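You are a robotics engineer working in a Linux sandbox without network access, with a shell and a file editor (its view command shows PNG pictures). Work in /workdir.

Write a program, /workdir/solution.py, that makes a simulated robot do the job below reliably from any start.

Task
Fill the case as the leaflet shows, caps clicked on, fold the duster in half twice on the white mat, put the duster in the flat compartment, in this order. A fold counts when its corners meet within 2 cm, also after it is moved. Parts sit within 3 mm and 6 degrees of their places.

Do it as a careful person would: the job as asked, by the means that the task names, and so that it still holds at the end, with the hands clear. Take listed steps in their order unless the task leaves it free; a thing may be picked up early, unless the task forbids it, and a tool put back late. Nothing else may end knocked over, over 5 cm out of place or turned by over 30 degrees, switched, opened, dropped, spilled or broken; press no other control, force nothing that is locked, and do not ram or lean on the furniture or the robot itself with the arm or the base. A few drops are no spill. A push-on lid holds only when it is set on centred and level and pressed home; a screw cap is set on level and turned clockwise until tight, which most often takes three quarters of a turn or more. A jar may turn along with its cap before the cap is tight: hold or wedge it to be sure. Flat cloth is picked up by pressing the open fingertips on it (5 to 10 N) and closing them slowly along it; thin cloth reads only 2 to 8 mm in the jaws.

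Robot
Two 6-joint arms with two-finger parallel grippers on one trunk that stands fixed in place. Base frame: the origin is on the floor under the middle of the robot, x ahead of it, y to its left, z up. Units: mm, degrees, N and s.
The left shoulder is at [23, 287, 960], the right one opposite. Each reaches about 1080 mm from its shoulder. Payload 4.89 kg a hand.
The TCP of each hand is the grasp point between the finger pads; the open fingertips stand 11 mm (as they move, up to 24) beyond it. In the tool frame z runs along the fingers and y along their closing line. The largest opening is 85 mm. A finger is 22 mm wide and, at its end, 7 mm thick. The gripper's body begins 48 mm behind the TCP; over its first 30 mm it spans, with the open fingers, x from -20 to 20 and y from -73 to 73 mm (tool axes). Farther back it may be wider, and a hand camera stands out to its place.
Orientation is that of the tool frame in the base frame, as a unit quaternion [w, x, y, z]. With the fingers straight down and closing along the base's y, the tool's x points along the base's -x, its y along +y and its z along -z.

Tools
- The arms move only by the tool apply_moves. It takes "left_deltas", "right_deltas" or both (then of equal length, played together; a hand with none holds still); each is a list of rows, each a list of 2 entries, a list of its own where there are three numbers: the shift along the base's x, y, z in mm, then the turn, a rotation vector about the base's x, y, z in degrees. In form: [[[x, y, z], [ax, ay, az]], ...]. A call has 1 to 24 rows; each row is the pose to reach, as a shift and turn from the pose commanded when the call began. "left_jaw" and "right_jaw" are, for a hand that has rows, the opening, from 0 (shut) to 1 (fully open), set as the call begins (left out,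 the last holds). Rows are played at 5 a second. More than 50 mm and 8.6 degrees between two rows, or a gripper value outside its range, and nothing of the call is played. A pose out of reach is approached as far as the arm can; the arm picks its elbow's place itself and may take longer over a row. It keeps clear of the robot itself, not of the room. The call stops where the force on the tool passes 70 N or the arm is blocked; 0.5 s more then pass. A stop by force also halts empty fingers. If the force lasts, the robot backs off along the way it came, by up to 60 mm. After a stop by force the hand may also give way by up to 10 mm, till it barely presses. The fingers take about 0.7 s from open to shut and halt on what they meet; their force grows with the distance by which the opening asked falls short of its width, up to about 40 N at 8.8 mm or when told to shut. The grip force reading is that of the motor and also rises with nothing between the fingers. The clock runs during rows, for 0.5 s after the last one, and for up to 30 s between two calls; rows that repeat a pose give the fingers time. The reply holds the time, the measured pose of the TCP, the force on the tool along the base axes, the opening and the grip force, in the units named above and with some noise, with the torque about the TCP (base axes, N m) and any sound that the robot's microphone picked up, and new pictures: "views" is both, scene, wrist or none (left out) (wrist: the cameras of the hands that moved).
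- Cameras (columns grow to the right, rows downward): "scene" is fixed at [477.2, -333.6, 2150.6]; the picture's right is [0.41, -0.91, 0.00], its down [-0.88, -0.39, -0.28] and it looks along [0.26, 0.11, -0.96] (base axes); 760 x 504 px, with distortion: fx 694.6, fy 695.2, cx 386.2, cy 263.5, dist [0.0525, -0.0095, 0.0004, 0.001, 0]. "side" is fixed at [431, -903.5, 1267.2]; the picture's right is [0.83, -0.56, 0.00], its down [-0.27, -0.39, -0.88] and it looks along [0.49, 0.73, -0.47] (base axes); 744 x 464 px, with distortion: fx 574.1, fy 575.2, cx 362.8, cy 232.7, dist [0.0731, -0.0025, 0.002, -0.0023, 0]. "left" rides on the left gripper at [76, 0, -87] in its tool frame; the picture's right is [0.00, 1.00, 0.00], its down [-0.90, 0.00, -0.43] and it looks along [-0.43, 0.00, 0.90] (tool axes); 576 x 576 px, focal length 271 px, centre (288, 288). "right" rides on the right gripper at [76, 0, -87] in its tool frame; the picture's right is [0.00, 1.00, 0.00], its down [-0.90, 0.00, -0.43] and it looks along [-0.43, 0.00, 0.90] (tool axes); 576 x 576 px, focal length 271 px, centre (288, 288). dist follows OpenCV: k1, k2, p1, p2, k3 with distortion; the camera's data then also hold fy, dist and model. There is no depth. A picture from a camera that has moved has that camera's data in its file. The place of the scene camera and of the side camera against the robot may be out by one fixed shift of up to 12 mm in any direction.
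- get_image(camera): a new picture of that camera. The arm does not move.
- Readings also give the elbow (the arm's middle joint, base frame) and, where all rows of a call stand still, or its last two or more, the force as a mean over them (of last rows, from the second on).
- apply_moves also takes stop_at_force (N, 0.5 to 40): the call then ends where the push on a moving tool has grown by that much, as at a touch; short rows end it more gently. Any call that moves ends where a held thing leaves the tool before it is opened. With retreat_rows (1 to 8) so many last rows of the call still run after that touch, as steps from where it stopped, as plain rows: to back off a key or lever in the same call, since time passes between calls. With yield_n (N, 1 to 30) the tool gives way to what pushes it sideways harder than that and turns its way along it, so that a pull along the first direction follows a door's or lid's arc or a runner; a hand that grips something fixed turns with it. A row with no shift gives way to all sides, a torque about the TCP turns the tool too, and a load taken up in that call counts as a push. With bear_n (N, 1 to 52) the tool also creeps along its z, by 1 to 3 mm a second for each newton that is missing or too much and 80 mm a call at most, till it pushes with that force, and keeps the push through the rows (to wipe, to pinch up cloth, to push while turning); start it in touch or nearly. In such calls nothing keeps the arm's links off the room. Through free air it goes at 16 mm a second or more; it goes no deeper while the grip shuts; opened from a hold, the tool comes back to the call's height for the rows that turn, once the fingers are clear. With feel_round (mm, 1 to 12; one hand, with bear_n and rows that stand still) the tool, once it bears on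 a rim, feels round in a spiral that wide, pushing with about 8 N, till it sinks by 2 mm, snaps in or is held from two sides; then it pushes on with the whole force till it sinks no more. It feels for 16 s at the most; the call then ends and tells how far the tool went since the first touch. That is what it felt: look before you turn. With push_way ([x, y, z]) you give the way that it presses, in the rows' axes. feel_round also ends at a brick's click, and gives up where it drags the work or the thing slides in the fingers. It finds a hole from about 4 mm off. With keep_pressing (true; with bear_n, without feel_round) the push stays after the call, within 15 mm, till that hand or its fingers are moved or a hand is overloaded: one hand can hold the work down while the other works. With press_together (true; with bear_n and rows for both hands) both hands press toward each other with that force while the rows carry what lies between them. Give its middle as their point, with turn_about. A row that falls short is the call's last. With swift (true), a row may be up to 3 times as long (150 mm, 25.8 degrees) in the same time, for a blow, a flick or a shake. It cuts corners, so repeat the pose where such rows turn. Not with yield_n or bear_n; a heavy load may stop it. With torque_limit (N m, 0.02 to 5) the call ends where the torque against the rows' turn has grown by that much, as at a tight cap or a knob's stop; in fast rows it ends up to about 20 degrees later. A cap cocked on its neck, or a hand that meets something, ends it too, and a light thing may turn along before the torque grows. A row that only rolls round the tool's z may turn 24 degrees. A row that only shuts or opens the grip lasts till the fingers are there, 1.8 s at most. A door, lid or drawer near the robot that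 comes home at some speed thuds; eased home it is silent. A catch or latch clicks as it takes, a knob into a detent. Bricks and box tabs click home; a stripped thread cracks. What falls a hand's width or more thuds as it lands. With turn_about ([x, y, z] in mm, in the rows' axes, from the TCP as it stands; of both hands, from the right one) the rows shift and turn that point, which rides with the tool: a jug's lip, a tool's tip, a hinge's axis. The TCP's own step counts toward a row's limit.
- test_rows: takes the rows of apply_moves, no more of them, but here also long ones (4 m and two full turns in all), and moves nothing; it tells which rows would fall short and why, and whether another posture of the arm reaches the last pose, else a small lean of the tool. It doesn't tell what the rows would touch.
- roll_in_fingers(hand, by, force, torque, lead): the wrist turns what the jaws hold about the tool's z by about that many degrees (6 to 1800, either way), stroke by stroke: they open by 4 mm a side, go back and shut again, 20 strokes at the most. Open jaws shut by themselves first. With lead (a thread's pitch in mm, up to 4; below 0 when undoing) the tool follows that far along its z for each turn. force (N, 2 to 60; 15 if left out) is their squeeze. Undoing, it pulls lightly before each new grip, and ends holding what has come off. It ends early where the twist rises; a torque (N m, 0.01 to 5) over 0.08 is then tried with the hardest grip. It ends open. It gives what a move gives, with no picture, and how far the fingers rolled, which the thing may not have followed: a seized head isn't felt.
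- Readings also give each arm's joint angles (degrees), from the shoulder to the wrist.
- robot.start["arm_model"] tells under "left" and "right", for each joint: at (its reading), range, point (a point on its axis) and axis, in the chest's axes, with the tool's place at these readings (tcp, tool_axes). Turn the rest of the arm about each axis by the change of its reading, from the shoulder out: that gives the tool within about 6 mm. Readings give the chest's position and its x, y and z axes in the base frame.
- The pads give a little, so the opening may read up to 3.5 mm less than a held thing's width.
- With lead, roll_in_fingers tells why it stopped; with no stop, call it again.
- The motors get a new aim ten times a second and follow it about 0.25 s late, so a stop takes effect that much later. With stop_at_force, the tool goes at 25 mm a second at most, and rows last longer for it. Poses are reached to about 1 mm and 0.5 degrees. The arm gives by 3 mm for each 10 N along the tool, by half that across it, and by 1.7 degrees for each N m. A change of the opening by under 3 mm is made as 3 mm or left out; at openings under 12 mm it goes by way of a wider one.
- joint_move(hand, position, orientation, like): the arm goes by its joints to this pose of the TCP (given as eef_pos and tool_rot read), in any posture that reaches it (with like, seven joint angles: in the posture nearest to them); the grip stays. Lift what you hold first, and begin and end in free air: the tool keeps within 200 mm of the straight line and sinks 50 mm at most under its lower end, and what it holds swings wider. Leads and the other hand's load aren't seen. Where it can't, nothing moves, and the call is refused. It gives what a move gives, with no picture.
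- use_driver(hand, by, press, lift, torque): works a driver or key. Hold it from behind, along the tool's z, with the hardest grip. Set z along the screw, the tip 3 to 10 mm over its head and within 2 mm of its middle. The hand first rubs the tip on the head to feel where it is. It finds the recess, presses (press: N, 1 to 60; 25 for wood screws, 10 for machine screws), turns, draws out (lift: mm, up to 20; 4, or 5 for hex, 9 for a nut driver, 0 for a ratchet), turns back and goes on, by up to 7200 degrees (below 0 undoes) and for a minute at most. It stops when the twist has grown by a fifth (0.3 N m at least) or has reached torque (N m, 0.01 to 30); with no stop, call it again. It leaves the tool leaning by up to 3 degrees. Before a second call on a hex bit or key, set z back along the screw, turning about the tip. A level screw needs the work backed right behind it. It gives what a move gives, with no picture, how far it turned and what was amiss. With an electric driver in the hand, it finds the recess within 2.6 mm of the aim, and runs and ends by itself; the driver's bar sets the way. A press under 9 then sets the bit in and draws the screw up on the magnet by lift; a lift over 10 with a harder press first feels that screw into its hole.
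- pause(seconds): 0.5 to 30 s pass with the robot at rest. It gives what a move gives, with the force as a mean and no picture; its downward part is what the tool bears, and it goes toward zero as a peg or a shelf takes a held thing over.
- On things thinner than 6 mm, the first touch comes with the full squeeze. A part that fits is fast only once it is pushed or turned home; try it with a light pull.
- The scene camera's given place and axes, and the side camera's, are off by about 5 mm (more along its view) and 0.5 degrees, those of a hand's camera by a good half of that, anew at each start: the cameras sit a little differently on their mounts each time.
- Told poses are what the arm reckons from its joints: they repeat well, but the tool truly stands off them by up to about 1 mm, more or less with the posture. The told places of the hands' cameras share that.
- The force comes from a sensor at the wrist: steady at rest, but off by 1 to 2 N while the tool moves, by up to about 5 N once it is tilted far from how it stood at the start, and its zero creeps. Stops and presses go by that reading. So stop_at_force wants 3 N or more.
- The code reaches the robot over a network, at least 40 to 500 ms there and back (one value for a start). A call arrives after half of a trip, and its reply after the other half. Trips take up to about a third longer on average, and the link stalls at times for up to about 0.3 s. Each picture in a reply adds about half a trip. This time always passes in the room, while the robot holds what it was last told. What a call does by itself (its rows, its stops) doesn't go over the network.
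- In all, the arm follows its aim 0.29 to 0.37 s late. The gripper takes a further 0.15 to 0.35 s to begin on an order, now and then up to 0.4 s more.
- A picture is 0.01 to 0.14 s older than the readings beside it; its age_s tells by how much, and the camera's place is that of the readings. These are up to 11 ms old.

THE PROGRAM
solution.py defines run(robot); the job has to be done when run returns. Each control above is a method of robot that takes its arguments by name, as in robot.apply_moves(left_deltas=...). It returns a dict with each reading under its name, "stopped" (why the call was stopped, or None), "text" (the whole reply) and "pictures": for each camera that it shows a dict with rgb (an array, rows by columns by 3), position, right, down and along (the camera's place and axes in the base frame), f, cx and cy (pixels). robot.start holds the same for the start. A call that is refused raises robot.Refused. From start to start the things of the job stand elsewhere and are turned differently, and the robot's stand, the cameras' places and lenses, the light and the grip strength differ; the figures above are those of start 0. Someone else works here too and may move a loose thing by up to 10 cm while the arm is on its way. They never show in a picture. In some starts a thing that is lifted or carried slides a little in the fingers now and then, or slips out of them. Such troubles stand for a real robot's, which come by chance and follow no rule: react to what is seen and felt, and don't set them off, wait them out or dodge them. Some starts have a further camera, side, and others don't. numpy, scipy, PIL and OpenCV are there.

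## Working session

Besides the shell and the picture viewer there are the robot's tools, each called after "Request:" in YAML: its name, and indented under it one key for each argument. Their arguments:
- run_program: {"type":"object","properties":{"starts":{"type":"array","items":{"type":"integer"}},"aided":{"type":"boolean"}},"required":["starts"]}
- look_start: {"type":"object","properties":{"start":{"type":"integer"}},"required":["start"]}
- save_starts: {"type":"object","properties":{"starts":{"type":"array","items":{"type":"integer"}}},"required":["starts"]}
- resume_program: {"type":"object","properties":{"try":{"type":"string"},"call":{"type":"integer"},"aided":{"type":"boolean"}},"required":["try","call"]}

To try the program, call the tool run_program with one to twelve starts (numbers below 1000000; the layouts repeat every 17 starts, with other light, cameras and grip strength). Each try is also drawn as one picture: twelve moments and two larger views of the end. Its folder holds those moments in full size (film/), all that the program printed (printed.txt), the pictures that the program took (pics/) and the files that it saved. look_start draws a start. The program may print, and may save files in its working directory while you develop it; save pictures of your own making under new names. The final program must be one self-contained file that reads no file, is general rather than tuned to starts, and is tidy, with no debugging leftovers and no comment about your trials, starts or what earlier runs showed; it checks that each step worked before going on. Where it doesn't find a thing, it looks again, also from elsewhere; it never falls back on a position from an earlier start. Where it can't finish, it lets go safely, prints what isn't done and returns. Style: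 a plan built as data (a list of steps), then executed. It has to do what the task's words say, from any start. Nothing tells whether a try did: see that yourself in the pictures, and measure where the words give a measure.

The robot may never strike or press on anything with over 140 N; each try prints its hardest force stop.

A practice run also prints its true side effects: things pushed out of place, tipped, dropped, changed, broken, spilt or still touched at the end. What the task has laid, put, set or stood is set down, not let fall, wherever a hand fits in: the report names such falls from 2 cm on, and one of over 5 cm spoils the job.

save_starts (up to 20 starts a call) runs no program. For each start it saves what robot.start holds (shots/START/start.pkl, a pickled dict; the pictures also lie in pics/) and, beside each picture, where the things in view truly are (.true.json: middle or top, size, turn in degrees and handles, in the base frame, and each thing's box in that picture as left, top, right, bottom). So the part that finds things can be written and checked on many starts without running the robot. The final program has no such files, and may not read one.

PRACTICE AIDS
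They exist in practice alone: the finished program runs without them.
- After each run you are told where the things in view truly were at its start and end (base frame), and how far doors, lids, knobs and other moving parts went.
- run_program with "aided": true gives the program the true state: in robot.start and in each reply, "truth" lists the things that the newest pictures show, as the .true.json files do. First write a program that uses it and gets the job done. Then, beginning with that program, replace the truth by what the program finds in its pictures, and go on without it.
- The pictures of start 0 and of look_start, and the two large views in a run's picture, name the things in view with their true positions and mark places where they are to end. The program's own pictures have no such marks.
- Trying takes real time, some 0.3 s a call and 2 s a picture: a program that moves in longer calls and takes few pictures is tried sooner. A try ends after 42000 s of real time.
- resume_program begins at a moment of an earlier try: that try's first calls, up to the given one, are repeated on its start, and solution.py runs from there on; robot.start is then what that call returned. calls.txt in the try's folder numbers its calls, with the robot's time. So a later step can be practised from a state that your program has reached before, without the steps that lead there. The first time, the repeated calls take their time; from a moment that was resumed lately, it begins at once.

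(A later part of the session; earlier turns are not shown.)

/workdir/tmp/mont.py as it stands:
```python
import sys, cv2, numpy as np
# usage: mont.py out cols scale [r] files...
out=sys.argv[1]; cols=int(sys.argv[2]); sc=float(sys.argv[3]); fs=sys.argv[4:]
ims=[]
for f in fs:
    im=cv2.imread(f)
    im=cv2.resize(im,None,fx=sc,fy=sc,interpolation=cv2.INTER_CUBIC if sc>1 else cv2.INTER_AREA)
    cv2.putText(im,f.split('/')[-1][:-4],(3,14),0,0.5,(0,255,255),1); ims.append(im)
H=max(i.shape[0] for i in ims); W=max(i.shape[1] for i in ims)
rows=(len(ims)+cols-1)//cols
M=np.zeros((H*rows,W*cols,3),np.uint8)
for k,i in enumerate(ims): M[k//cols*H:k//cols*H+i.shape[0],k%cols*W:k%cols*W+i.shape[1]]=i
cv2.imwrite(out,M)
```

```bash
cd /workdir; C=8 S=0.36 python3 tmp/sum.py 053 | cut -c1-330 | head -50
```

```text
== 053_start0
 [o022 0.21]
 pluck (True, 'L2/7')
   o037 len 265 end [ 28 -0 -263] bearing -80 true 1 [-3 -5 -2]  catch (True, '', 'R1.5/40', [17, -0, -2])
   o051 len 350 end [ 23 27 -348] bearing -85 true 3 [-5 2 -1]  catch (True, 'tent', 'L1.5/40', [18, 0, 1])
NOTE level span 326 [[6, 2, -170], [15, -192, 0], [-33, -4, -172], [-39, 184, 0]]
lay_triangle unroll [o063 0.52] stroke [o070 0.79] stroke [o077 0.93] [260,261,268,270] gaps [4,46,7,3]  [[-1,-1,1],[7,-2,4],[-97,3,1],[8,0,-1]] mis7.4
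halve L2.4/7(-0.1 0) R4.1/6(-0.1 0) lay_halves lay_halves [o096 0.48] [138,259,128,260] gaps [3,1,1,0] [9,11,259,259,267,267] [[-9,-1,5],[-4,-1,15],[4,5,5],[2,-3,2]] mis10.6
quarter <<#103 STOP 14 (left hand): the held thing left the tool>> [o109 0.36] [166,235,118,171] gaps [7,19,1,3] [9,125,130,132,193,201] [[13,35,-1],[71,52,4],[17,1,5],[15,-7,2]] mis100.2
stow [o111 0.19] mis99
== 053_start1
 [o022 0.18]
 pluck (True, 'L8.2/33')
   o034 len 191 end [ -11 33 -188] bearing -25 true 2 [-1 -1 -1]  catch (True, '', 'R1.7/39', [11, 0, -4])
   o048 len 302 end [ -41 43 -296] bearing 85 true 0 [-8 2 -2]  catch (False, 'tent', 'L0/32', [81, 14, -1])
   o061 len 350 end [ -27 42 -346] bearing -80 true 0 [-13 11 -3]  catch (True, 'tent', 'L2/39', [19, -1, 3])
NOTE level span 326 [[-46, 181, -1], [-11, 27, -162], [19, -187, -1], [32, 14, -171]]
lay_triangle unroll [o074 0.46] stroke [o081 0.57] stroke [o088 0.75]
TROUBLE the duster could not be spread out
== 053_start14
 [o022 0.19]
 pluck (True, 'L1.5/37')
   o034 len 286 end [ 8 -3 -286] bearing 65 true 1 [-2 -3 -1]  catch (True, '', 'R1.5/37', [14, -0, -5])
   o048 len 349 end [ -3 50 -346] bearing 40 true 3 [-3 3 -2]  catch (True, 'tent', 'L1.5/37', [18, -0, 2])
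NOTE level span 325 [[3, 2, -173], [19, -190, 0], [-66, -5, -175], [-43, 184, -1]]
lay_triangle unroll [o061 0.47] stroke [o068 0.74] stroke [o075 0.94] [258,264,269,271] gaps [6,46,7,5]  [[0,-1,1],[9,-1,4],[-99,-4,9],[7,0,-1]] mis7.6
halve <<#77 )>> L2.8/5(-1.1 36) R6.5/16(-0.6 20) lay_halves lay_halves [o099 0.50] [152,265,131,252] gaps [4,4,3,2] [12,42,244,250,260,266] [[-34,-7,4],[1,9,20],[-6,-7,1],[-16,-13,1]] mis18.5
quarter [o112 0.33] [162,220,144,127] gaps [1,18,16,1] [13,25,31,152,163,167] [[21,45,1],[0,-24,13],[-17,-10,1],[-28,-16,2]] mis85.0
stow [o129 0.36] [155,204,128,206] gaps [49,15,7,8] [14,25,29,142,147,169] [[3,29,4],[9,-39,31],[-5,-14,26],[-4,-39,26]] mis99
```

View /workdir/tmp/m.png

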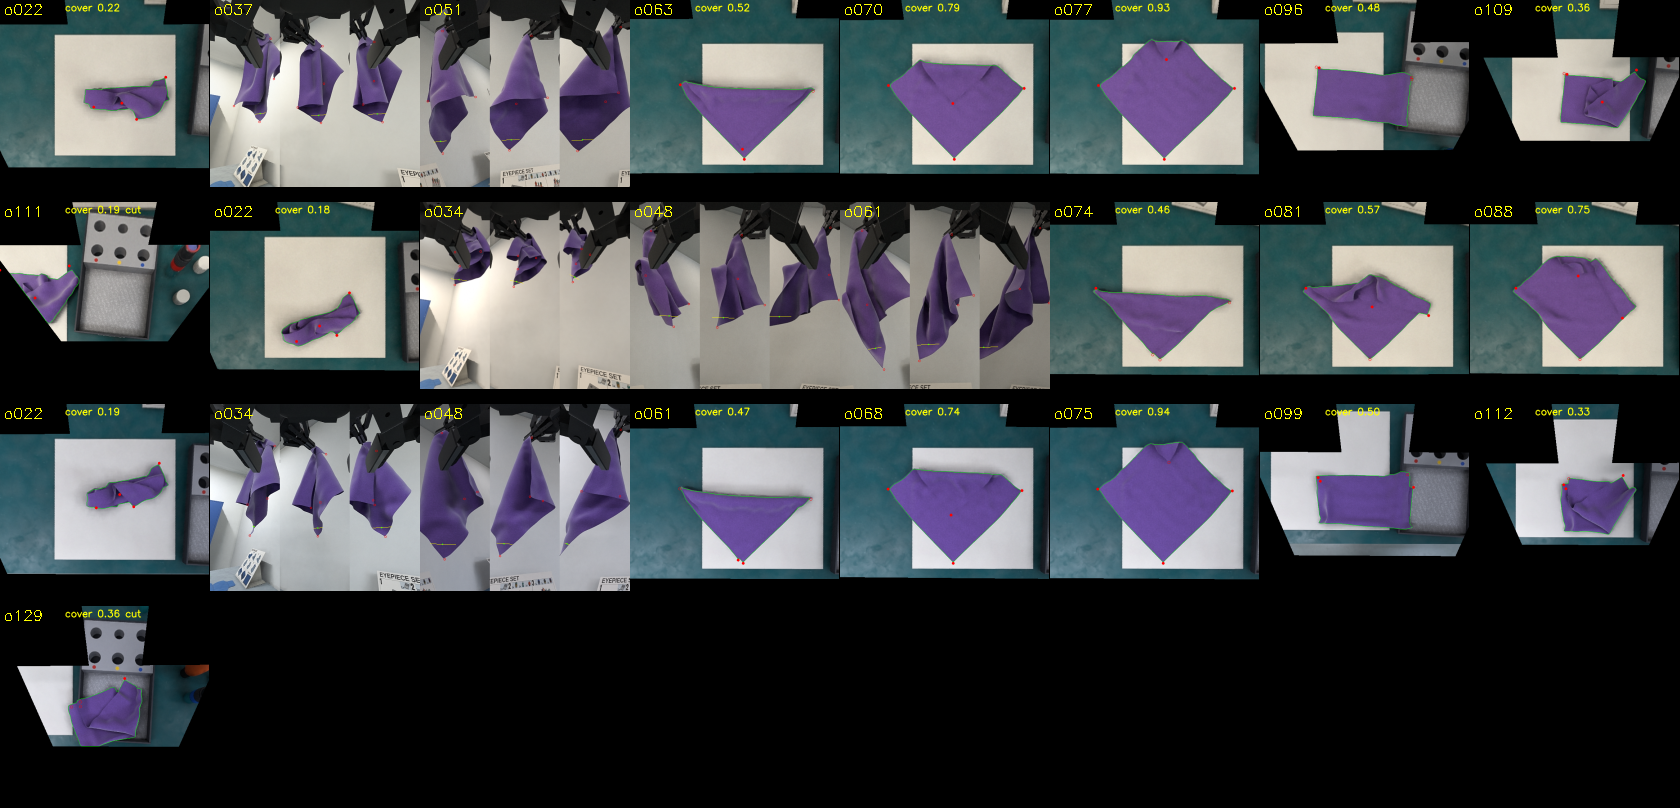

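```bash
cd /workdir && grep -A22 '===== quarter' runs/053_start0/log.txt | cut -c1-300; grep -A20 '===== quarter' runs/053_start14/log.txt | cut -c1-300; python3 tmp/mont.py tmp/m.png 4 0.8 runs/053_start0/o096.png runs/053_start0/o109.png runs/053_start14/o099.png runs/053_start14/o112.png
```

```text
===== quarter []
#97 t=216 r=1436 quarter  l[806.4 -89.6 815.6] F[-2  2 -1] g46.1/0 [[873,-98,747],[878,-98,757],[907,167,747],[905,159,744]] 0.49 z772 
#98 t=218 r=1442 quarter  l[807.  -89.9 785.5] F[-2  1 -1] g46.1/0 [[873,-98,747],[878,-98,757],[907,167,747],[905,159,744]] 0.49 z772 
#99 t=220 r=1456 quarter  l[809.1 -67.8 797.4] F[-2  1 -1] g46.1/0 [[873,-96,748],[875,-95,760],[907,167,747],[905,159,744]] 0.48 z774 
#100 t=222 r=1470 quarter  l[809.1 -67.8 797.6] F[-2  2 -2] g28.1/0 [[875,-91,748],[874,-90,770],[907,167,747],[905,159,744]] 0.48 z777 
#101 t=224 r=1481 quarter  l[809.2 -67.8 797.6] F[-2  2 -1] g12.1/0 [[875,-94,753],[871,-90,772],[907,167,747],[905,159,744]] 0.48 z781 
#102 t=226 r=1495 quarter  l[809.2 -67.8 797.6] F[-1  2 -1] g0.9/40 [[875,-94,754],[870,-90,769],[907,167,747],[905,159,744]] 0.48 z779 
#103 t=230 r=1522 quarter/carry  l[841.3 138.1 815.2] F[ 3 -2  1] g0.0/30 [[917,-34,741],[828,61,746],[907,167,747],[905,159,744]] 0.38 z773 STOP 14 (left hand): the held thing left the tool
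#104 t=231 r=1526 quarter  l[840.6 130.2 821.9] F[ 4 -1  0] g20.1/0 [[917,-34,741],[828,61,746],[907,167,747],[905,159,744]] 0.38 z773 
#105 t=233 r=1530 quarter  l[844.1 166.4 830. ] F[ 3 -1  1] g20.1/0 [[917,-34,741],[828,61,746],[907,167,747],[905,159,744]] 0.38 z773 
#106 t=235 r=1533 quarter/let_go  l[844.1 166.5 830. ] F[ 3 -1  1] g24.0/0 [[917,-34,741],[828,61,746],[907,167,747],[905,159,744]] 0.38 z773 
#107 t=236 r=1536 quarter/let_go  l[844.  166.5 890. ] F[ 2 -1  1] g24.0/0 [[917,-34,741],[828,61,746],[907,167,747],[905,159,744]] 0.38 z773 
#108 t=238 r=1540 quarter/look  l[883.4 108.8 894.2] F[1 1 0] g84.8/0 r[ 299.9 -680.1 1080.2] F[ 0  0 -1] g85.2/0 [[917,-34,741],[828,61,746],[907,167,747],[905,159,744]] 0.38 z773 
#109 t=238 r=1542 quarter/look get_image [[917,-34,741],[828,61,746],[907,167,747],[905,159,744]] 0.38 z773 
OUTLINE o109 cover 0.364 whole True ear 57 
  QUAD sides [166, 235, 118, 171] gaps [7, 19, 1, 3] TRUE d [9, 125, 130, 132, 193, 201] [[13,35,-1],[71,52,4],[17,1,5],[15,-7,2]]
  >> misfit 100.2
===== stow []
#110 t=241 r=1547 stow/look  l[ 807.5 -161.   901.6] F[1 1 1] g84.8/0 r[ 299.8 -680.1 1080.2] F[0 0 0] g85.2/0 [[917,-34,741],[828,61,746],[907,167,747],[905,159,744]] 0.38 z773 
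#111 t=241 r=1549 stow/look get_image [[917,-34,741],[828,61,746],[907,167,747],[905,159,744]] 0.38 z773 
OUTLINE o111 cover 0.193 whole False ear 93
  >> misfit 99
===== quarter []
#100 t=203 r=1231 quarter  l[703.   72.6 813.8] F[ 1 -2 -2] g46.0/0 [[741,64,746],[776,80,762],[768,329,743],[758,323,743]] 0.51 z772 
#101 t=205 r=1237 quarter  l[704.3  73.8 784.1] F[ 1 -2 -1] g46.0/0 [[741,64,746],[776,80,762],[768,329,743],[758,323,743]] 0.51 z772 
#102 t=207 r=1247 quarter  l[703.8  94.6 796.3] F[ 1 -1 -1] g46.0/0 [[741,71,746],[774,85,773],[768,329,743],[758,323,743]] 0.50 z775 
#103 t=208 r=1258 quarter  l[703.7  94.6 796.4] F[ 1 -1 -1] g28.0/0 [[741,71,746],[773,86,775],[768,329,743],[758,323,743]] 0.50 z780 
#104 t=210 r=1271 quarter  l[703.7  94.6 796.4] F[ 1 -1 -2] g12.0/0 [[741,71,746],[773,90,777],[768,329,743],[758,323,743]] 0.50 z785 
#105 t=212 r=1289 quarter  l[703.7  94.6 796.4] F[ 1 -1 -2] g1.5/37 [[741,71,747],[772,91,778],[768,329,743],[758,323,743]] 0.49 z784 
#106 t=216 r=1330 quarter/carry  l[715.1 328.8 769.8] F[-1  0  2] g1.5/37 [[793,163,743],[786,317,754],[768,329,743],[758,323,744]] 0.33 z774 
#107 t=218 r=1342 quarter  l[715.9 321.4 777. ] F[-1  0  2] g20.5/0 [[795,164,743],[786,314,755],[768,329,743],[758,323,744]] 0.34 z777 
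#108 t=219 r=1350 quarter  l[712.7 357.2 785.3] F[0 0 2] g20.5/0 [[795,164,743],[786,315,755],[769,329,743],[758,323,744]] 0.34 z775 
#109 t=220 r=1353 quarter/let_go  l[712.7 356.9 785.2] F[0 0 2] g24.5/0 [[795,164,743],[786,315,755],[769,329,743],[758,323,744]] 0.34 z775 
#110 t=222 r=1356 quarter/let_go  l[712.5 357.1 845.2] F[-1  0  1] g24.5/0 [[795,164,743],[786,315,755],[769,329,743],[758,323,744]] 0.34 z775 
#111 t=224 r=1362 quarter/look  l[764.6 270.3 892.9] F[1 1 1] g85.2/0 r[ 299.8 -680.2 1080.3] F[ 0 -1  1] g85.2/0 [[795,164,743],[786,315,755],[769,329,743],[758,323,744]] 0.34 z775 
#112 t=224 r=1363 quarter/look get_image [[795,164,743],[786,315,755],[769,329,743],[758,323,744]] 0.34 z775 
OUTLINE o112 cover 0.334 whole True ear 59 
  QUAD sides [162, 220, 144, 127] gaps [1, 18, 16, 1] TRUE d [13, 25, 31, 152, 163, 167] [[21,45,1],[0,-24,13],[-17,-10,1],[-28,-16,2]]
  >> misfit 85.0
===== stow []
#113 t=226 r=1368 stow/set_down  l[703.7 157.5 804.2] F[1 0 0] g44.0/0 [[795,164,743],[786,315,755],[769,329,743],[758,323,744]] 0.34 z775 
#114 t=228 r=1376 stow/set_down  l[702.6 157.7 771.9] F[0 0 0] g44.0/0 [[796,164,743],[786,315,755],[768,329,743],[758,323,744]] 0.34 z775 
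#115 t=229 r=1387 set_down/bear  l[702.7 157.2 764.8] F[-2  1 10] g44.8/2 [[797,164,743],[786,314,755],[768,329,743],[758,323,744]] 0.35 z776 
```

View /workdir/tmp/m.png

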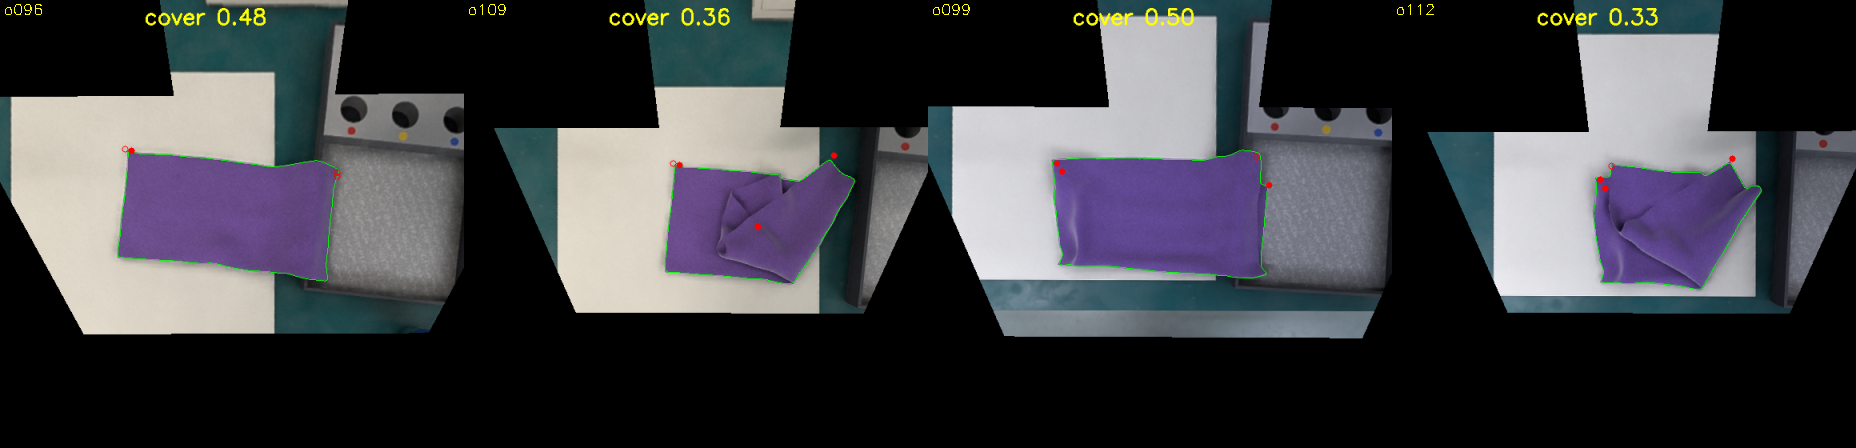

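```bash
cd /workdir && for s in 0 14; do sed -n '/===== halve/,/===== quarter/p' runs/053_start$s/log.txt | sed 's/ F\[[^]]*\]//g; s/set_down/sd/; s/lay_halves/lh/' | cut -c1-215; done
```

```text
===== halve []
#78 t=174 r=1077 pinch/sd  l[958.2 276.2 803.2] g44.0/0 r[797.3 119.6 804.1] g44.4/0 [[687,202,743],[884,7,746],[964,196,743],[892,385,741]] 0.92 z766 
#79 t=176 r=1082 pinch/sd  l[957.5 275.5 770.2] g44.0/0 r[797.  119.7 769.4] g44.4/0 [[687,202,743],[884,7,746],[964,196,743],[892,385,741]] 0.92 z766 
#80 t=178 r=1092 sd/bear  l[958.1 275.1 764.7] g44.4/2 r[797.  120.7 764.7] g44.9/2 [[687,202,743],[884,7,746],[964,196,743],[892,385,741]] 0.92 z766 
#81 t=180 r=1111 pinch/bear  l[959.  274.6 766. ] g33.7/3 r[796.9 120.4 766.1] g34.3/4 [[690,197,743],[879,7,746],[966,205,757],[892,385,741]] 0.91 z768 
#82 t=182 r=1130 pinch/bear  l[957.8 276.3 766.8] g22.8/4 r[797.4 119.4 767. ] g22.4/3 [[693,191,743],[874,9,746],[1069,202,743],[892,382,741]] 0.93 z757 
#83 t=184 r=1147 pinch/bear  l[958.3 275.2 767.1] g11.6/3 r[797.3 119.7 767.2] g13.3/4 [[696,188,743],[869,12,746],[1067,205,743],[896,378,741]] 0.90 z757 
#84 t=186 r=1168 pinch/bear  l[957.8 274.7 767. ] g2.4/7 r[797.1 119.2 767.1] g4.1/6 [[695,188,743],[868,13,746],[1064,206,743],[896,378,741]] 0.90 z756 
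  >> pinch (True, 'L2.4/7(rise -0.1 lean 0) R4.1/6(rise -0.1 lean 0)')
===== lh [90, 221.67686941479707, 0]
#85 t=188 r=1191 lh/carry  l[952.4 276.3 926.7] g2.4/6 r[791.3 118.2 926.5] g1.5/40 [[774,115,777],[789,104,778],[982,288,782],[974,292,781]] 0.11 z917 
#86 t=190 r=1218 lh/carry  l[916.9 224.9 930.5] g2.4/6 r[910.6  -1.1 929.2] g1.5/39 [[921,-14,780],[944,-21,788],[944,248,785],[920,249,785]] 0.12 z920 
#87 t=192 r=1238 lh/carry  l[923.7 226.1 900.2] g2.4/5 r[917.9   0.5 898.5] g1.5/40 [[926,-13,750],[947,-20,757],[947,250,754],[925,250,755]] 0.12 z889 
#88 t=195 r=1273 lh/carry  l[768.4 235.7 772.1] g2.4/6 r[768.1  13.1 772.5] g2.0/40 [[891,-17,744],[891,-13,747],[893,261,746],[889,257,744]] 0.48 z761 
===== lh [83.65485866519506, 220.67686941479707, 22.0]
#89 t=197 r=1298 lh/carry  l[768.6 235.5 930.6] g2.4/5 r[767.7  13.5 930.6] g2.0/40 [[777,-17,783],[783,-12,785],[799,260,786],[778,258,785]] 0.12 z920 
#90 t=200 r=1327 lh/carry  l[923.3 132.8 930.5] g2.4/5 r[900.3 -89.5 952.4] g2.0/40 [[888,-114,805],[916,-122,810],[949,146,785],[931,144,783]] 0.12 z940 
#91 t=202 r=1348 lh/carry  l[930.7 132.4 900.4] g2.4/6 r[907.  -90.3 921.5] g2.0/40 [[896,-115,774],[916,-121,778],[955,145,754],[939,143,752]] 0.12 z909 
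#92 t=205 r=1381 lh/carry  l[781.  157.5 771.5] g2.4/5 r[756.8 -61.9 794.2] g2.0/40 [[872,-99,746],[876,-101,759],[907,167,747],[905,159,744]] 0.48 z783 
#93 t=207 r=1405 halve/let_go  l[781.2 157.5 771.7] g24.5/0 r[756.8 -61.9 794.2] g24.0/0 [[873,-98,747],[878,-98,757],[907,167,747],[905,159,744]] 0.49 z773 
#94 t=208 r=1415 halve/let_go  l[780.7 157.3 831.3] g24.5/0 r[757.  -61.5 853.8] g24.0/0 [[873,-98,747],[878,-98,757],[907,167,747],[905,159,744]] 0.49 z772 
#95 t=214 r=1428 halve/look  l[836.    4.4 956.9] g85.2/0 r[ 299.8 -679.7 1080.4] g85.2/0 [[873,-98,747],[878,-98,757],[907,167,747],[905,159,744]] 0.49 z772 
#96 t=214 r=1430 halve/look get_image [[873,-98,747],[878,-98,757],[907,167,747],[905,159,744]] 0.49 z772 
OUTLINE o096 cover 0.479 whole True ear 17 
  QUAD sides [138, 259, 128, 260] gaps [3, 1, 1, 0] TRUE d [9, 11, 259, 259, 267, 267] [[-9,-1,5],[-4,-1,15],[4,5,5],[2,-3,2]]
  >> misfit 10.6
===== quarter []
===== halve []
#76 t=152 r=788 pinch/sd  l[873.6 389.8 961.3] g44.0/0 r[ 543.5 -162.7  960.6] g44.8/0 [[637,355,743],[838,163,746],[917,339,751],[843,537,741]] 0.92 z768 
#77 t=156 r=796 pinch/sd  l[908.7 423.2 852.3] g44.0/0 r[750.2 275.2 832.9] g44.8/0 [[637,355,743],[838,163,746],[917,339,751],[843,537,741]] 0.92 z768 left hand out of reach, approached as far as the arm can: row 1
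#78 t=158 r=801 pinch/sd  l[908.2 423.8 772.4] g44.0/0 r[749.6 275.6 772.1] g44.8/0 [[637,355,743],[838,163,746],[917,339,751],[843,537,741]] 0.92 z768 
#79 t=160 r=819 sd/bear  l[908.6 422.9 766.6] g44.8/2 r[748.8 276.7 767.8] g36.0/5 [[639,353,743],[838,163,746],[917,339,751],[843,537,741]] 0.92 z768 the left forearm leant on something, up to 10 N
#80 t=161 r=830 sd/bear  l[908.4 423.4 766.6] g44.8/2 r[750.8 275.4 767. ] g43.2/2 [[639,353,743],[838,163,746],[916,340,753],[843,537,741]] 0.92 z768 
#81 t=163 r=842 sd/bear  l[908.8 423.  766.6] g44.5/1 r[750.7 275.  767. ] g42.8/1 [[639,353,743],[838,163,746],[916,340,753],[843,537,741]] 0.92 z768 
#82 t=164 r=853 sd/bear  l[909.5 422.7 766.4] g44.8/2 r[750.8 274.9 767.2] g42.8/2 [[639,353,743],[838,163,746],[916,340,753],[843,537,741]] 0.92 z768 
#83 t=165 r=864 sd/bear  l[909.  422.8 766.5] g44.5/1 r[750.7 275.1 767.1] g43.2/2 [[639,353,743],[838,163,746],[916,340,753],[843,537,741]] 0.92 z768 
#84 t=167 r=880 pinch/bear  l[909.7 421.2 767.6] g33.5/5 r[749.1 275.  767.9] g34.0/3 [[640,351,743],[838,163,746],[919,344,763],[845,535,741]] 0.91 z768 the left forearm leant on something, up to 4 N
#85 t=169 r=898 pinch/bear  l[907.7 421.5 768.2] g20.8/3 r[749.3 274.6 768.8] g22.0/3 [[644,345,743],[823,164,746],[1022,356,741],[847,530,741]] 0.93 z759 the left forearm leant on something, up to 10 N
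#86 t=170 r=915 pinch/bear  l[908.6 420.9 768.3] g11.5/3 r[750.4 274.4 769.2] g13.2/4 [[647,340,743],[818,167,746],[1019,358,741],[849,528,741]] 0.90 z760 the left forearm leant on something, up to 9 N
#87 t=172 r=937 pinch/bear  l[907.1 424.6 768.5] g2.8/5 r[749.1 274.9 769. ] g6.5/16 [[648,340,743],[824,170,746],[1013,372,741],[855,522,741]] 0.87 z763 the left forearm leant on something, up to 18 N
  >> pinch (True, 'L2.8/5(rise -1.1 lean 36) R6.5/16(rise -0.6 lean 20)')
===== lh [90, 221.6204388723046, 0]
#88 t=174 r=965 lh/carry  l[915.4 434.5 924.7] g2.0/37 r[746.2 273.3 923.6] g1.5/37 [[743,259,785],[768,258,760],[939,429,786],[913,428,791]] 0.14 z919 the left forearm leant on something, up to 17 N
#89 t=177 r=1006 lh/carry  l[800.4 376.2 931. ] g2.0/37 r[794.8 150.6 929.9] g1.5/37 [[787,121,794],[808,145,765],[800,389,793],[795,378,801]] 0.13 z924 
#90 t=179 r=1031 lh/carry  l[807.5 375.1 900.3] g2.0/36 r[802.5 150.5 899.2] g1.5/38 [[795,121,763],[807,145,742],[808,388,761],[804,377,771]] 0.13 z894 
#91 t=182 r=1080 lh/carry  l[651.  385.2 772.7] g2.0/37 r[650.3 163.5 772.8] g1.5/36 [[759,123,743],[790,145,743],[768,393,743],[744,391,755]] 0.48 z767 
===== lh [86.85887659211487, 220.6204388723046, 22.0]
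#92 t=184 r=1106 lh/carry  l[649.7 385.8 930.1] g2.0/37 r[650.4 163.6 929.9] g1.5/37 [[667,127,800],[665,152,768],[658,390,788],[658,387,801]] 0.15 z923 
#93 t=187 r=1134 lh/carry  l[801.1 305.6 930.9] g2.0/37 r[786.2  82.8 952.8] g1.5/37 [[782,37,820],[772,63,792],[815,306,789],[817,303,803]] 0.12 z940 
#94 t=189 r=1157 lh/carry  l[807.3 303.6 900.6] g2.0/37 r[793.2  83.2 922.4] g1.5/37 [[798,36,790],[784,63,765],[822,304,759],[824,301,773]] 0.13 z909 
#95 t=192 r=1190 lh/carry  l[651.6 323.  772.7] g2.0/37 r[639.1 102.7 794.3] g1.5/37 [[741,64,746],[776,80,762],[769,329,743],[755,321,743]] 0.49 z782 
#96 t=194 r=1205 halve/let_go  l[651.6 323.2 771.1] g24.0/0 r[639.  102.6 794. ] g23.5/0 [[741,64,746],[776,80,762],[768,329,743],[758,323,743]] 0.50 z773 
#97 t=195 r=1210 halve/let_go  l[650.8 323.3 831.6] g24.0/0 r[639.  102.4 853.6] g23.5/0 [[741,64,746],[776,80,762],[768,329,743],[758,323,743]] 0.51 z772 
#98 t=201 r=1224 halve/look  l[738.2 171.4 953.1] g84.8/0 r[ 300.  -679.7 1080.4] g85.2/0 [[741,64,746],[776,80,762],[768,329,743],[758,323,743]] 0.51 z772 
#99 t=201 r=1226 halve/look get_image [[741,64,746],[776,80,762],[768,329,743],[758,323,743]] 0.51 z772 
OUTLINE o099 cover 0.502 whole True ear 32 
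  QUAD sides [152, 265, 131, 252] gaps [4, 4, 3, 2] TRUE d [12, 42, 244, 250, 260, 266] [[-34,-7,4],[1,9,20],[-6,-7,1],[-16,-13,1]]
  >> misfit 18.5
===== quarter []
```

```bash
cd /workdir && grep -h 'fit_mount\|MAT' runs/053_start0/log.txt runs/053_start14/log.txt | cut -c1-200; sed -n '86,90p' runs/053_start0/calls.txt | cut -c1-150; cat src/d_vision.py | sed -n 1,170p
```

```text
  >> fit_mount (array([ 2.55,  0.32, -1.01,  0.01,  0.04, -0.07]), array([ 880.2, -168.3,   -6.3]), 0.2, [3, 3, 3, 3])
  >> fit_mount (array([ 1.85,  1.39,  3.58,  0.14, -0.19, -0.09]), array([839.7, 149.5,  -0. ]), 0.33, [70, 57, 74])
MAT [839.68692862 149.50234051] [840.0, 150.0, 742.0]
  >> fit_mount (array([-1.58,  0.91,  0.14,  0.04,  0.13, -0.07]), array([768.8,   3. ,  -3.1]), 0.19, [3, 3, 3, 3])
  >> fit_mount (array([ 0.62, -1.62,  6.86,  0.15, -0.22, -0.12]), array([790.3, 299.7,  -0.1]), 0.4, [72, 63, 76])
MAT [790.33359822 299.72598891] [790.0, 300.0, 742.0]
86 189.9 s apply_moves
87 191.8 s apply_moves
88 194.9 s apply_moves
89 197.1 s apply_moves
90 199.7 s apply_moves


# ---------------------------------------------------------------- finding things

def colours(view):
    """Soft masks of the colours that tell the things apart."""
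    blurred = cv2.GaussianBlur(view.rgb.astype(np.float32) / 255, (0, 0), 0.5)
    hue, sat, value = np.moveaxis(cv2.cvtColor(blurred, cv2.COLOR_RGB2HSV), -1, 0)

    def hued(middle, half, least):
        return (ramp(np.abs(wrap(hue - middle)), half + 5, half) * ramp(sat, least - 0.1, least)
                * ramp(value, 0.08, 0.16))

    teal = hued(182, 16, 0.3)
    table = cv2.blur(teal * value, (121, 121)) / (cv2.blur(teal, (121, 121)) + 1e-3) + 1e-3
    light = ramp(value / table, 1.12, 1.35)
    grey = ramp(sat, 0.28, 0.16)
    return {"red": hued(351, 16, 0.3), "orange": hued(18, 6, 0.55), "yellow": hued(48, 14, 0.3),
            "green": hued(131, 16, 0.35), "blue": hued(223, 12, 0.35), "lens": hued(233, 11, 0.25),
            "teal": teal * light, "table": teal * (1 - light), "grey": grey,
            "white": grey * ramp(value, 0.35, 0.5), "dark": ramp(value, 0.45, 0.3) * ramp(sat, 0.55, 0.4),
            "purple": hued(278, 33, 0.22)}


def mask_of(masks, names):
    """The mask of any of the named colours, or after "not" of none of them."""
    mask = np.minimum(sum(masks[name] for name in names.split() if name != "not"), 1)
    return 1 - mask if names.startswith("not") else mask


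def oblong_mean(plan, mask, inner, outer):
    """For each cell, the mean of a mask between two rectangles (half sizes in mm) round it."""
    sizes = [2 * np.round(np.broadcast_to(half, 2) / plan.scale).astype(int) + 1 for half in (inner, outer)]
    small, large = (cv2.boxFilter(plan.of(mask), -1, size.tolist(), normalize=False,
                                  borderType=cv2.BORDER_CONSTANT) for size in sizes)
    return (large - small) / (sizes[1].prod() - sizes[0].prod())


def find_mat(view, middle, half, scale):
    """The middle of the white mat, or None."""
    masks, plan = colours(view), Plan(view, middle, half, TABLE + 2, scale)
    score = (oblong_mean(plan, mask_of(masks, "white purple"), 0, MAT / 2 - 2)
             * oblong_mean(plan, mask_of(masks, "table teal"), MAT / 2, MAT / 2 + 20)
             * ramp(oblong_mean(plan, masks["purple"], 0, MAT / 2), 0.01, 0.04))
    found = plan.peaks(score, 0.25, MAT, 1)
    return found[0][1] if found else None


def guess_case(view, middle, half):
    """Places where the case may lie, the likeliest first."""
    masks, plan = colours(view), Plan(view, middle, half, RIM, 6)
    score = (oblong_mean(plan, mask_of(masks, "grey dark"), 0, CASE / 2 - 10)
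             * oblong_mean(plan, mask_of(masks, "table teal"), CASE / 2, CASE / 2 + 30))
    return [place for _, place in plan.peaks(score, 0.15, 200, 3)]


def find_dots(view, middle, half):
    """Pixels of the case's coloured dots within `half` mm of a place; two of the three will do."""
    masks, plan = colours(view), Plan(view, middle, half, RIM)
    around = plan.ring_mean(masks["grey"], 7, 9)
    whole = plan.ring_mean(view.free, 0, 7) > 0.99
    spots = {name: plan.peaks(plan.ring_mean(masks[name], 0, 4) * around * whole, 0.3, 10, 4) for name in DOTS}
    best = (0, {})
    for names in [tuple(DOTS), *itertools.combinations(DOTS, 2)]:
        for chosen in itertools.product(*(spots[name] for name in names)):
            places = {name: place for name, (_, place) in zip(names, chosen)}
            case = Case.through(places)
            if abs(case.yaw) < 60 and all(norm(case.place(DOTS[n]) - places[n]) < 3 for n in names):
                best = max(best, (sum(score for score, _ in chosen), places), key=lambda b: b[0])
    pixels = {}
    for name, place in best[1].items():
        close = Plan(view, place, 8, RIM, 0.25)
        chroma = np.ptp(close.rgb, axis=-1)
        moments = cv2.moments(ramp(chroma, 0.3 * chroma.max(), 0.7 * chroma.max()))
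        cell = vec(moments["m10"], moments["m01"]) / moments["m00"]
        pixels[name] = view.project(at(close.place(cell), RIM))
    return pixels


def case_from(view, dots):
    return Case.through({name: view.on_plane(pixel, RIM)[:2] for name, pixel in dots.items()})


def mat_edges(view, middle):
    """(outward bearing, pixel) for points on the edges of the mat that lies about the given place."""
    masks, found = colours(view), []
    images = (masks["white"], mask_of(masks, "table teal"), view.rgb[..., 0].astype(np.float32))
    depths = np.arange(-45, 45, 0.5)
    for angle, along in itertools.product((0, 90, 180, 270), range(-135, 136, 15)):
        places = middle + (MAT / 2 + depths[:, None]) * heading(angle) + along * heading(angle + 90)
        pixels = view.project(np.column_stack([places, np.full(len(places), TABLE + 2)]))
        white, table, red = (view.sample(pixels, image) * view.sees(pixels) for image in images)
        step = [white[i - 18:i - 6].mean() * table[i + 6:i + 18].mean() for i in range(18, len(depths) - 18)]
        if max(step) > 0.6:
            i = 18 + int(np.mean(np.flatnonzero(step > 0.9 * max(step))))
            share = ramp(red[i - 12:i + 12], red[i + 12:i + 18].mean(), red[i - 18:i - 12].mean())
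            found.append((angle, pixels[int(round(i - 12.5 + share.sum()))]))
    return found


def fit_mount(sightings, errors, first):
    """How a hand camera truly sits, a thing's measures and the misfit, from (view, marks) at several poses."""
    def misfit(x):
        for view, _ in sightings:
            view.correct(x[:6])
        return np.concatenate([x[:3] / 3, x[3:6] / 0.3] + [errors(*sighting, x[6:]) for sighting in sightings])

    fit = least_squares(misfit, np.r_[np.zeros(6), first], loss="soft_l1", f_scale=2)
    return fit.x[:6], fit.x[6:], float(np.sqrt(np.mean(fit.fun ** 2)))


def dot_errors(view, dots, pose):
    case = Case(pose[:2], pose[2])
    return np.ravel([view.project(at(case.place(DOTS[name]), RIM)) - pixel for name, pixel in dots.items()]) / 0.25


def mat_errors(view, edges, pose):
    angles, pixels = (np.array(column, float) for column in zip(*edges))
    places = view.on_plane(pixels, TABLE + 2)[:, :2] - pose[:2]
    return (places * heading(angles + pose[2]).T).sum(1) - MAT / 2


def likeness(view, masks, name, foot, half):
    """A ground plan, how much each of its cells looks like the part's foot, and where that can be told."""
    score, seen = 1.0, True
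    for names, height, inner, outer, enough in KINDS[name].marks:
        if foot[2] > TABLE and (names == "table" or names.startswith("not")):
            continue
        plan = Plan(view, foot, half, foot[2] + height, 2.0)
        shown = plan.ring_mean(view.free, inner, outer)
        share = plan.ring_mean(mask_of(masks, names), inner, outer) / np.maximum(shown, 0.1)
        score = score * ramp(share, 0, enough)
        seen = seen & (shown > (0.5 if outer > KINDS[name].radius else 0.9))
    return plan, score * seen, seen


def envelope(name, foot):
    """Points round a standing part."""
    kind = KINDS[name]
    ring = (kind.radius + 2) * heading(np.arange(0, 360, 30)).T
    return np.array([foot + at(point, z) for point in ring for z in (0, min(kind.height, 82))])


def edge_lines(name, foot, eye):
    """The lines along which a part shows sharp edges to a camera at `eye`."""
    lines = []
    for height, radius, half in KINDS[name].edges:
        angles = bearing(eye - foot) + np.linspace(-half, half, int(half / 3))
        lines.append(foot + np.column_stack([radius * heading(angles).T, np.full(len(angles), height)]))
    if name == "blower":
        middle, axes = foot + UP * BULB[0], BULB[1]
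        sight = (eye - middle) / axes
        across = unit(np.cross(sight, vec(0.3, 1, 0)))
        circle = heading(np.linspace(0, 360, 90)).T @ np.array([across, np.cross(unit(sight), across)])
        lines.append(middle + axes * (sight / norm(sight) ** 2 + circle * np.sqrt(1 - norm(sight) ** -2)))
    return lines


def fit_part(view, name, foot):
    """The place of a part to a fraction of a millimetre, from its edges and a rough place."""
    image = cv2.GaussianBlur(view.rgb.astype(np.float32), (0, 0), 0.7)
    for step, count in ((0.8, 8), (0.2, 5)):
        lines = edge_lines(name, foot, view.position)
        tangents = np.vstack([np.gradient(view.project(line), axis=0) for line in lines])
        normals = 0.7 * tangents[:, ::-1] * (1, -1) / np.linalg.norm(tangents, axis=1, keepdims=True)
        shifts = step * np.array([(i, j, 0) for i in range(-count, count + 1) for j in range(-count, count + 1)])
        pixels = view.project(np.vstack(lines) + shifts[:, None])
        contrast = np.linalg.norm(view.sample(pixels + normals, image) - view.sample(pixels - normals, image), axis=2)
        foot = foot + shifts[np.sqrt(contrast).mean(1).argmax()]
    return foot[:2]
```

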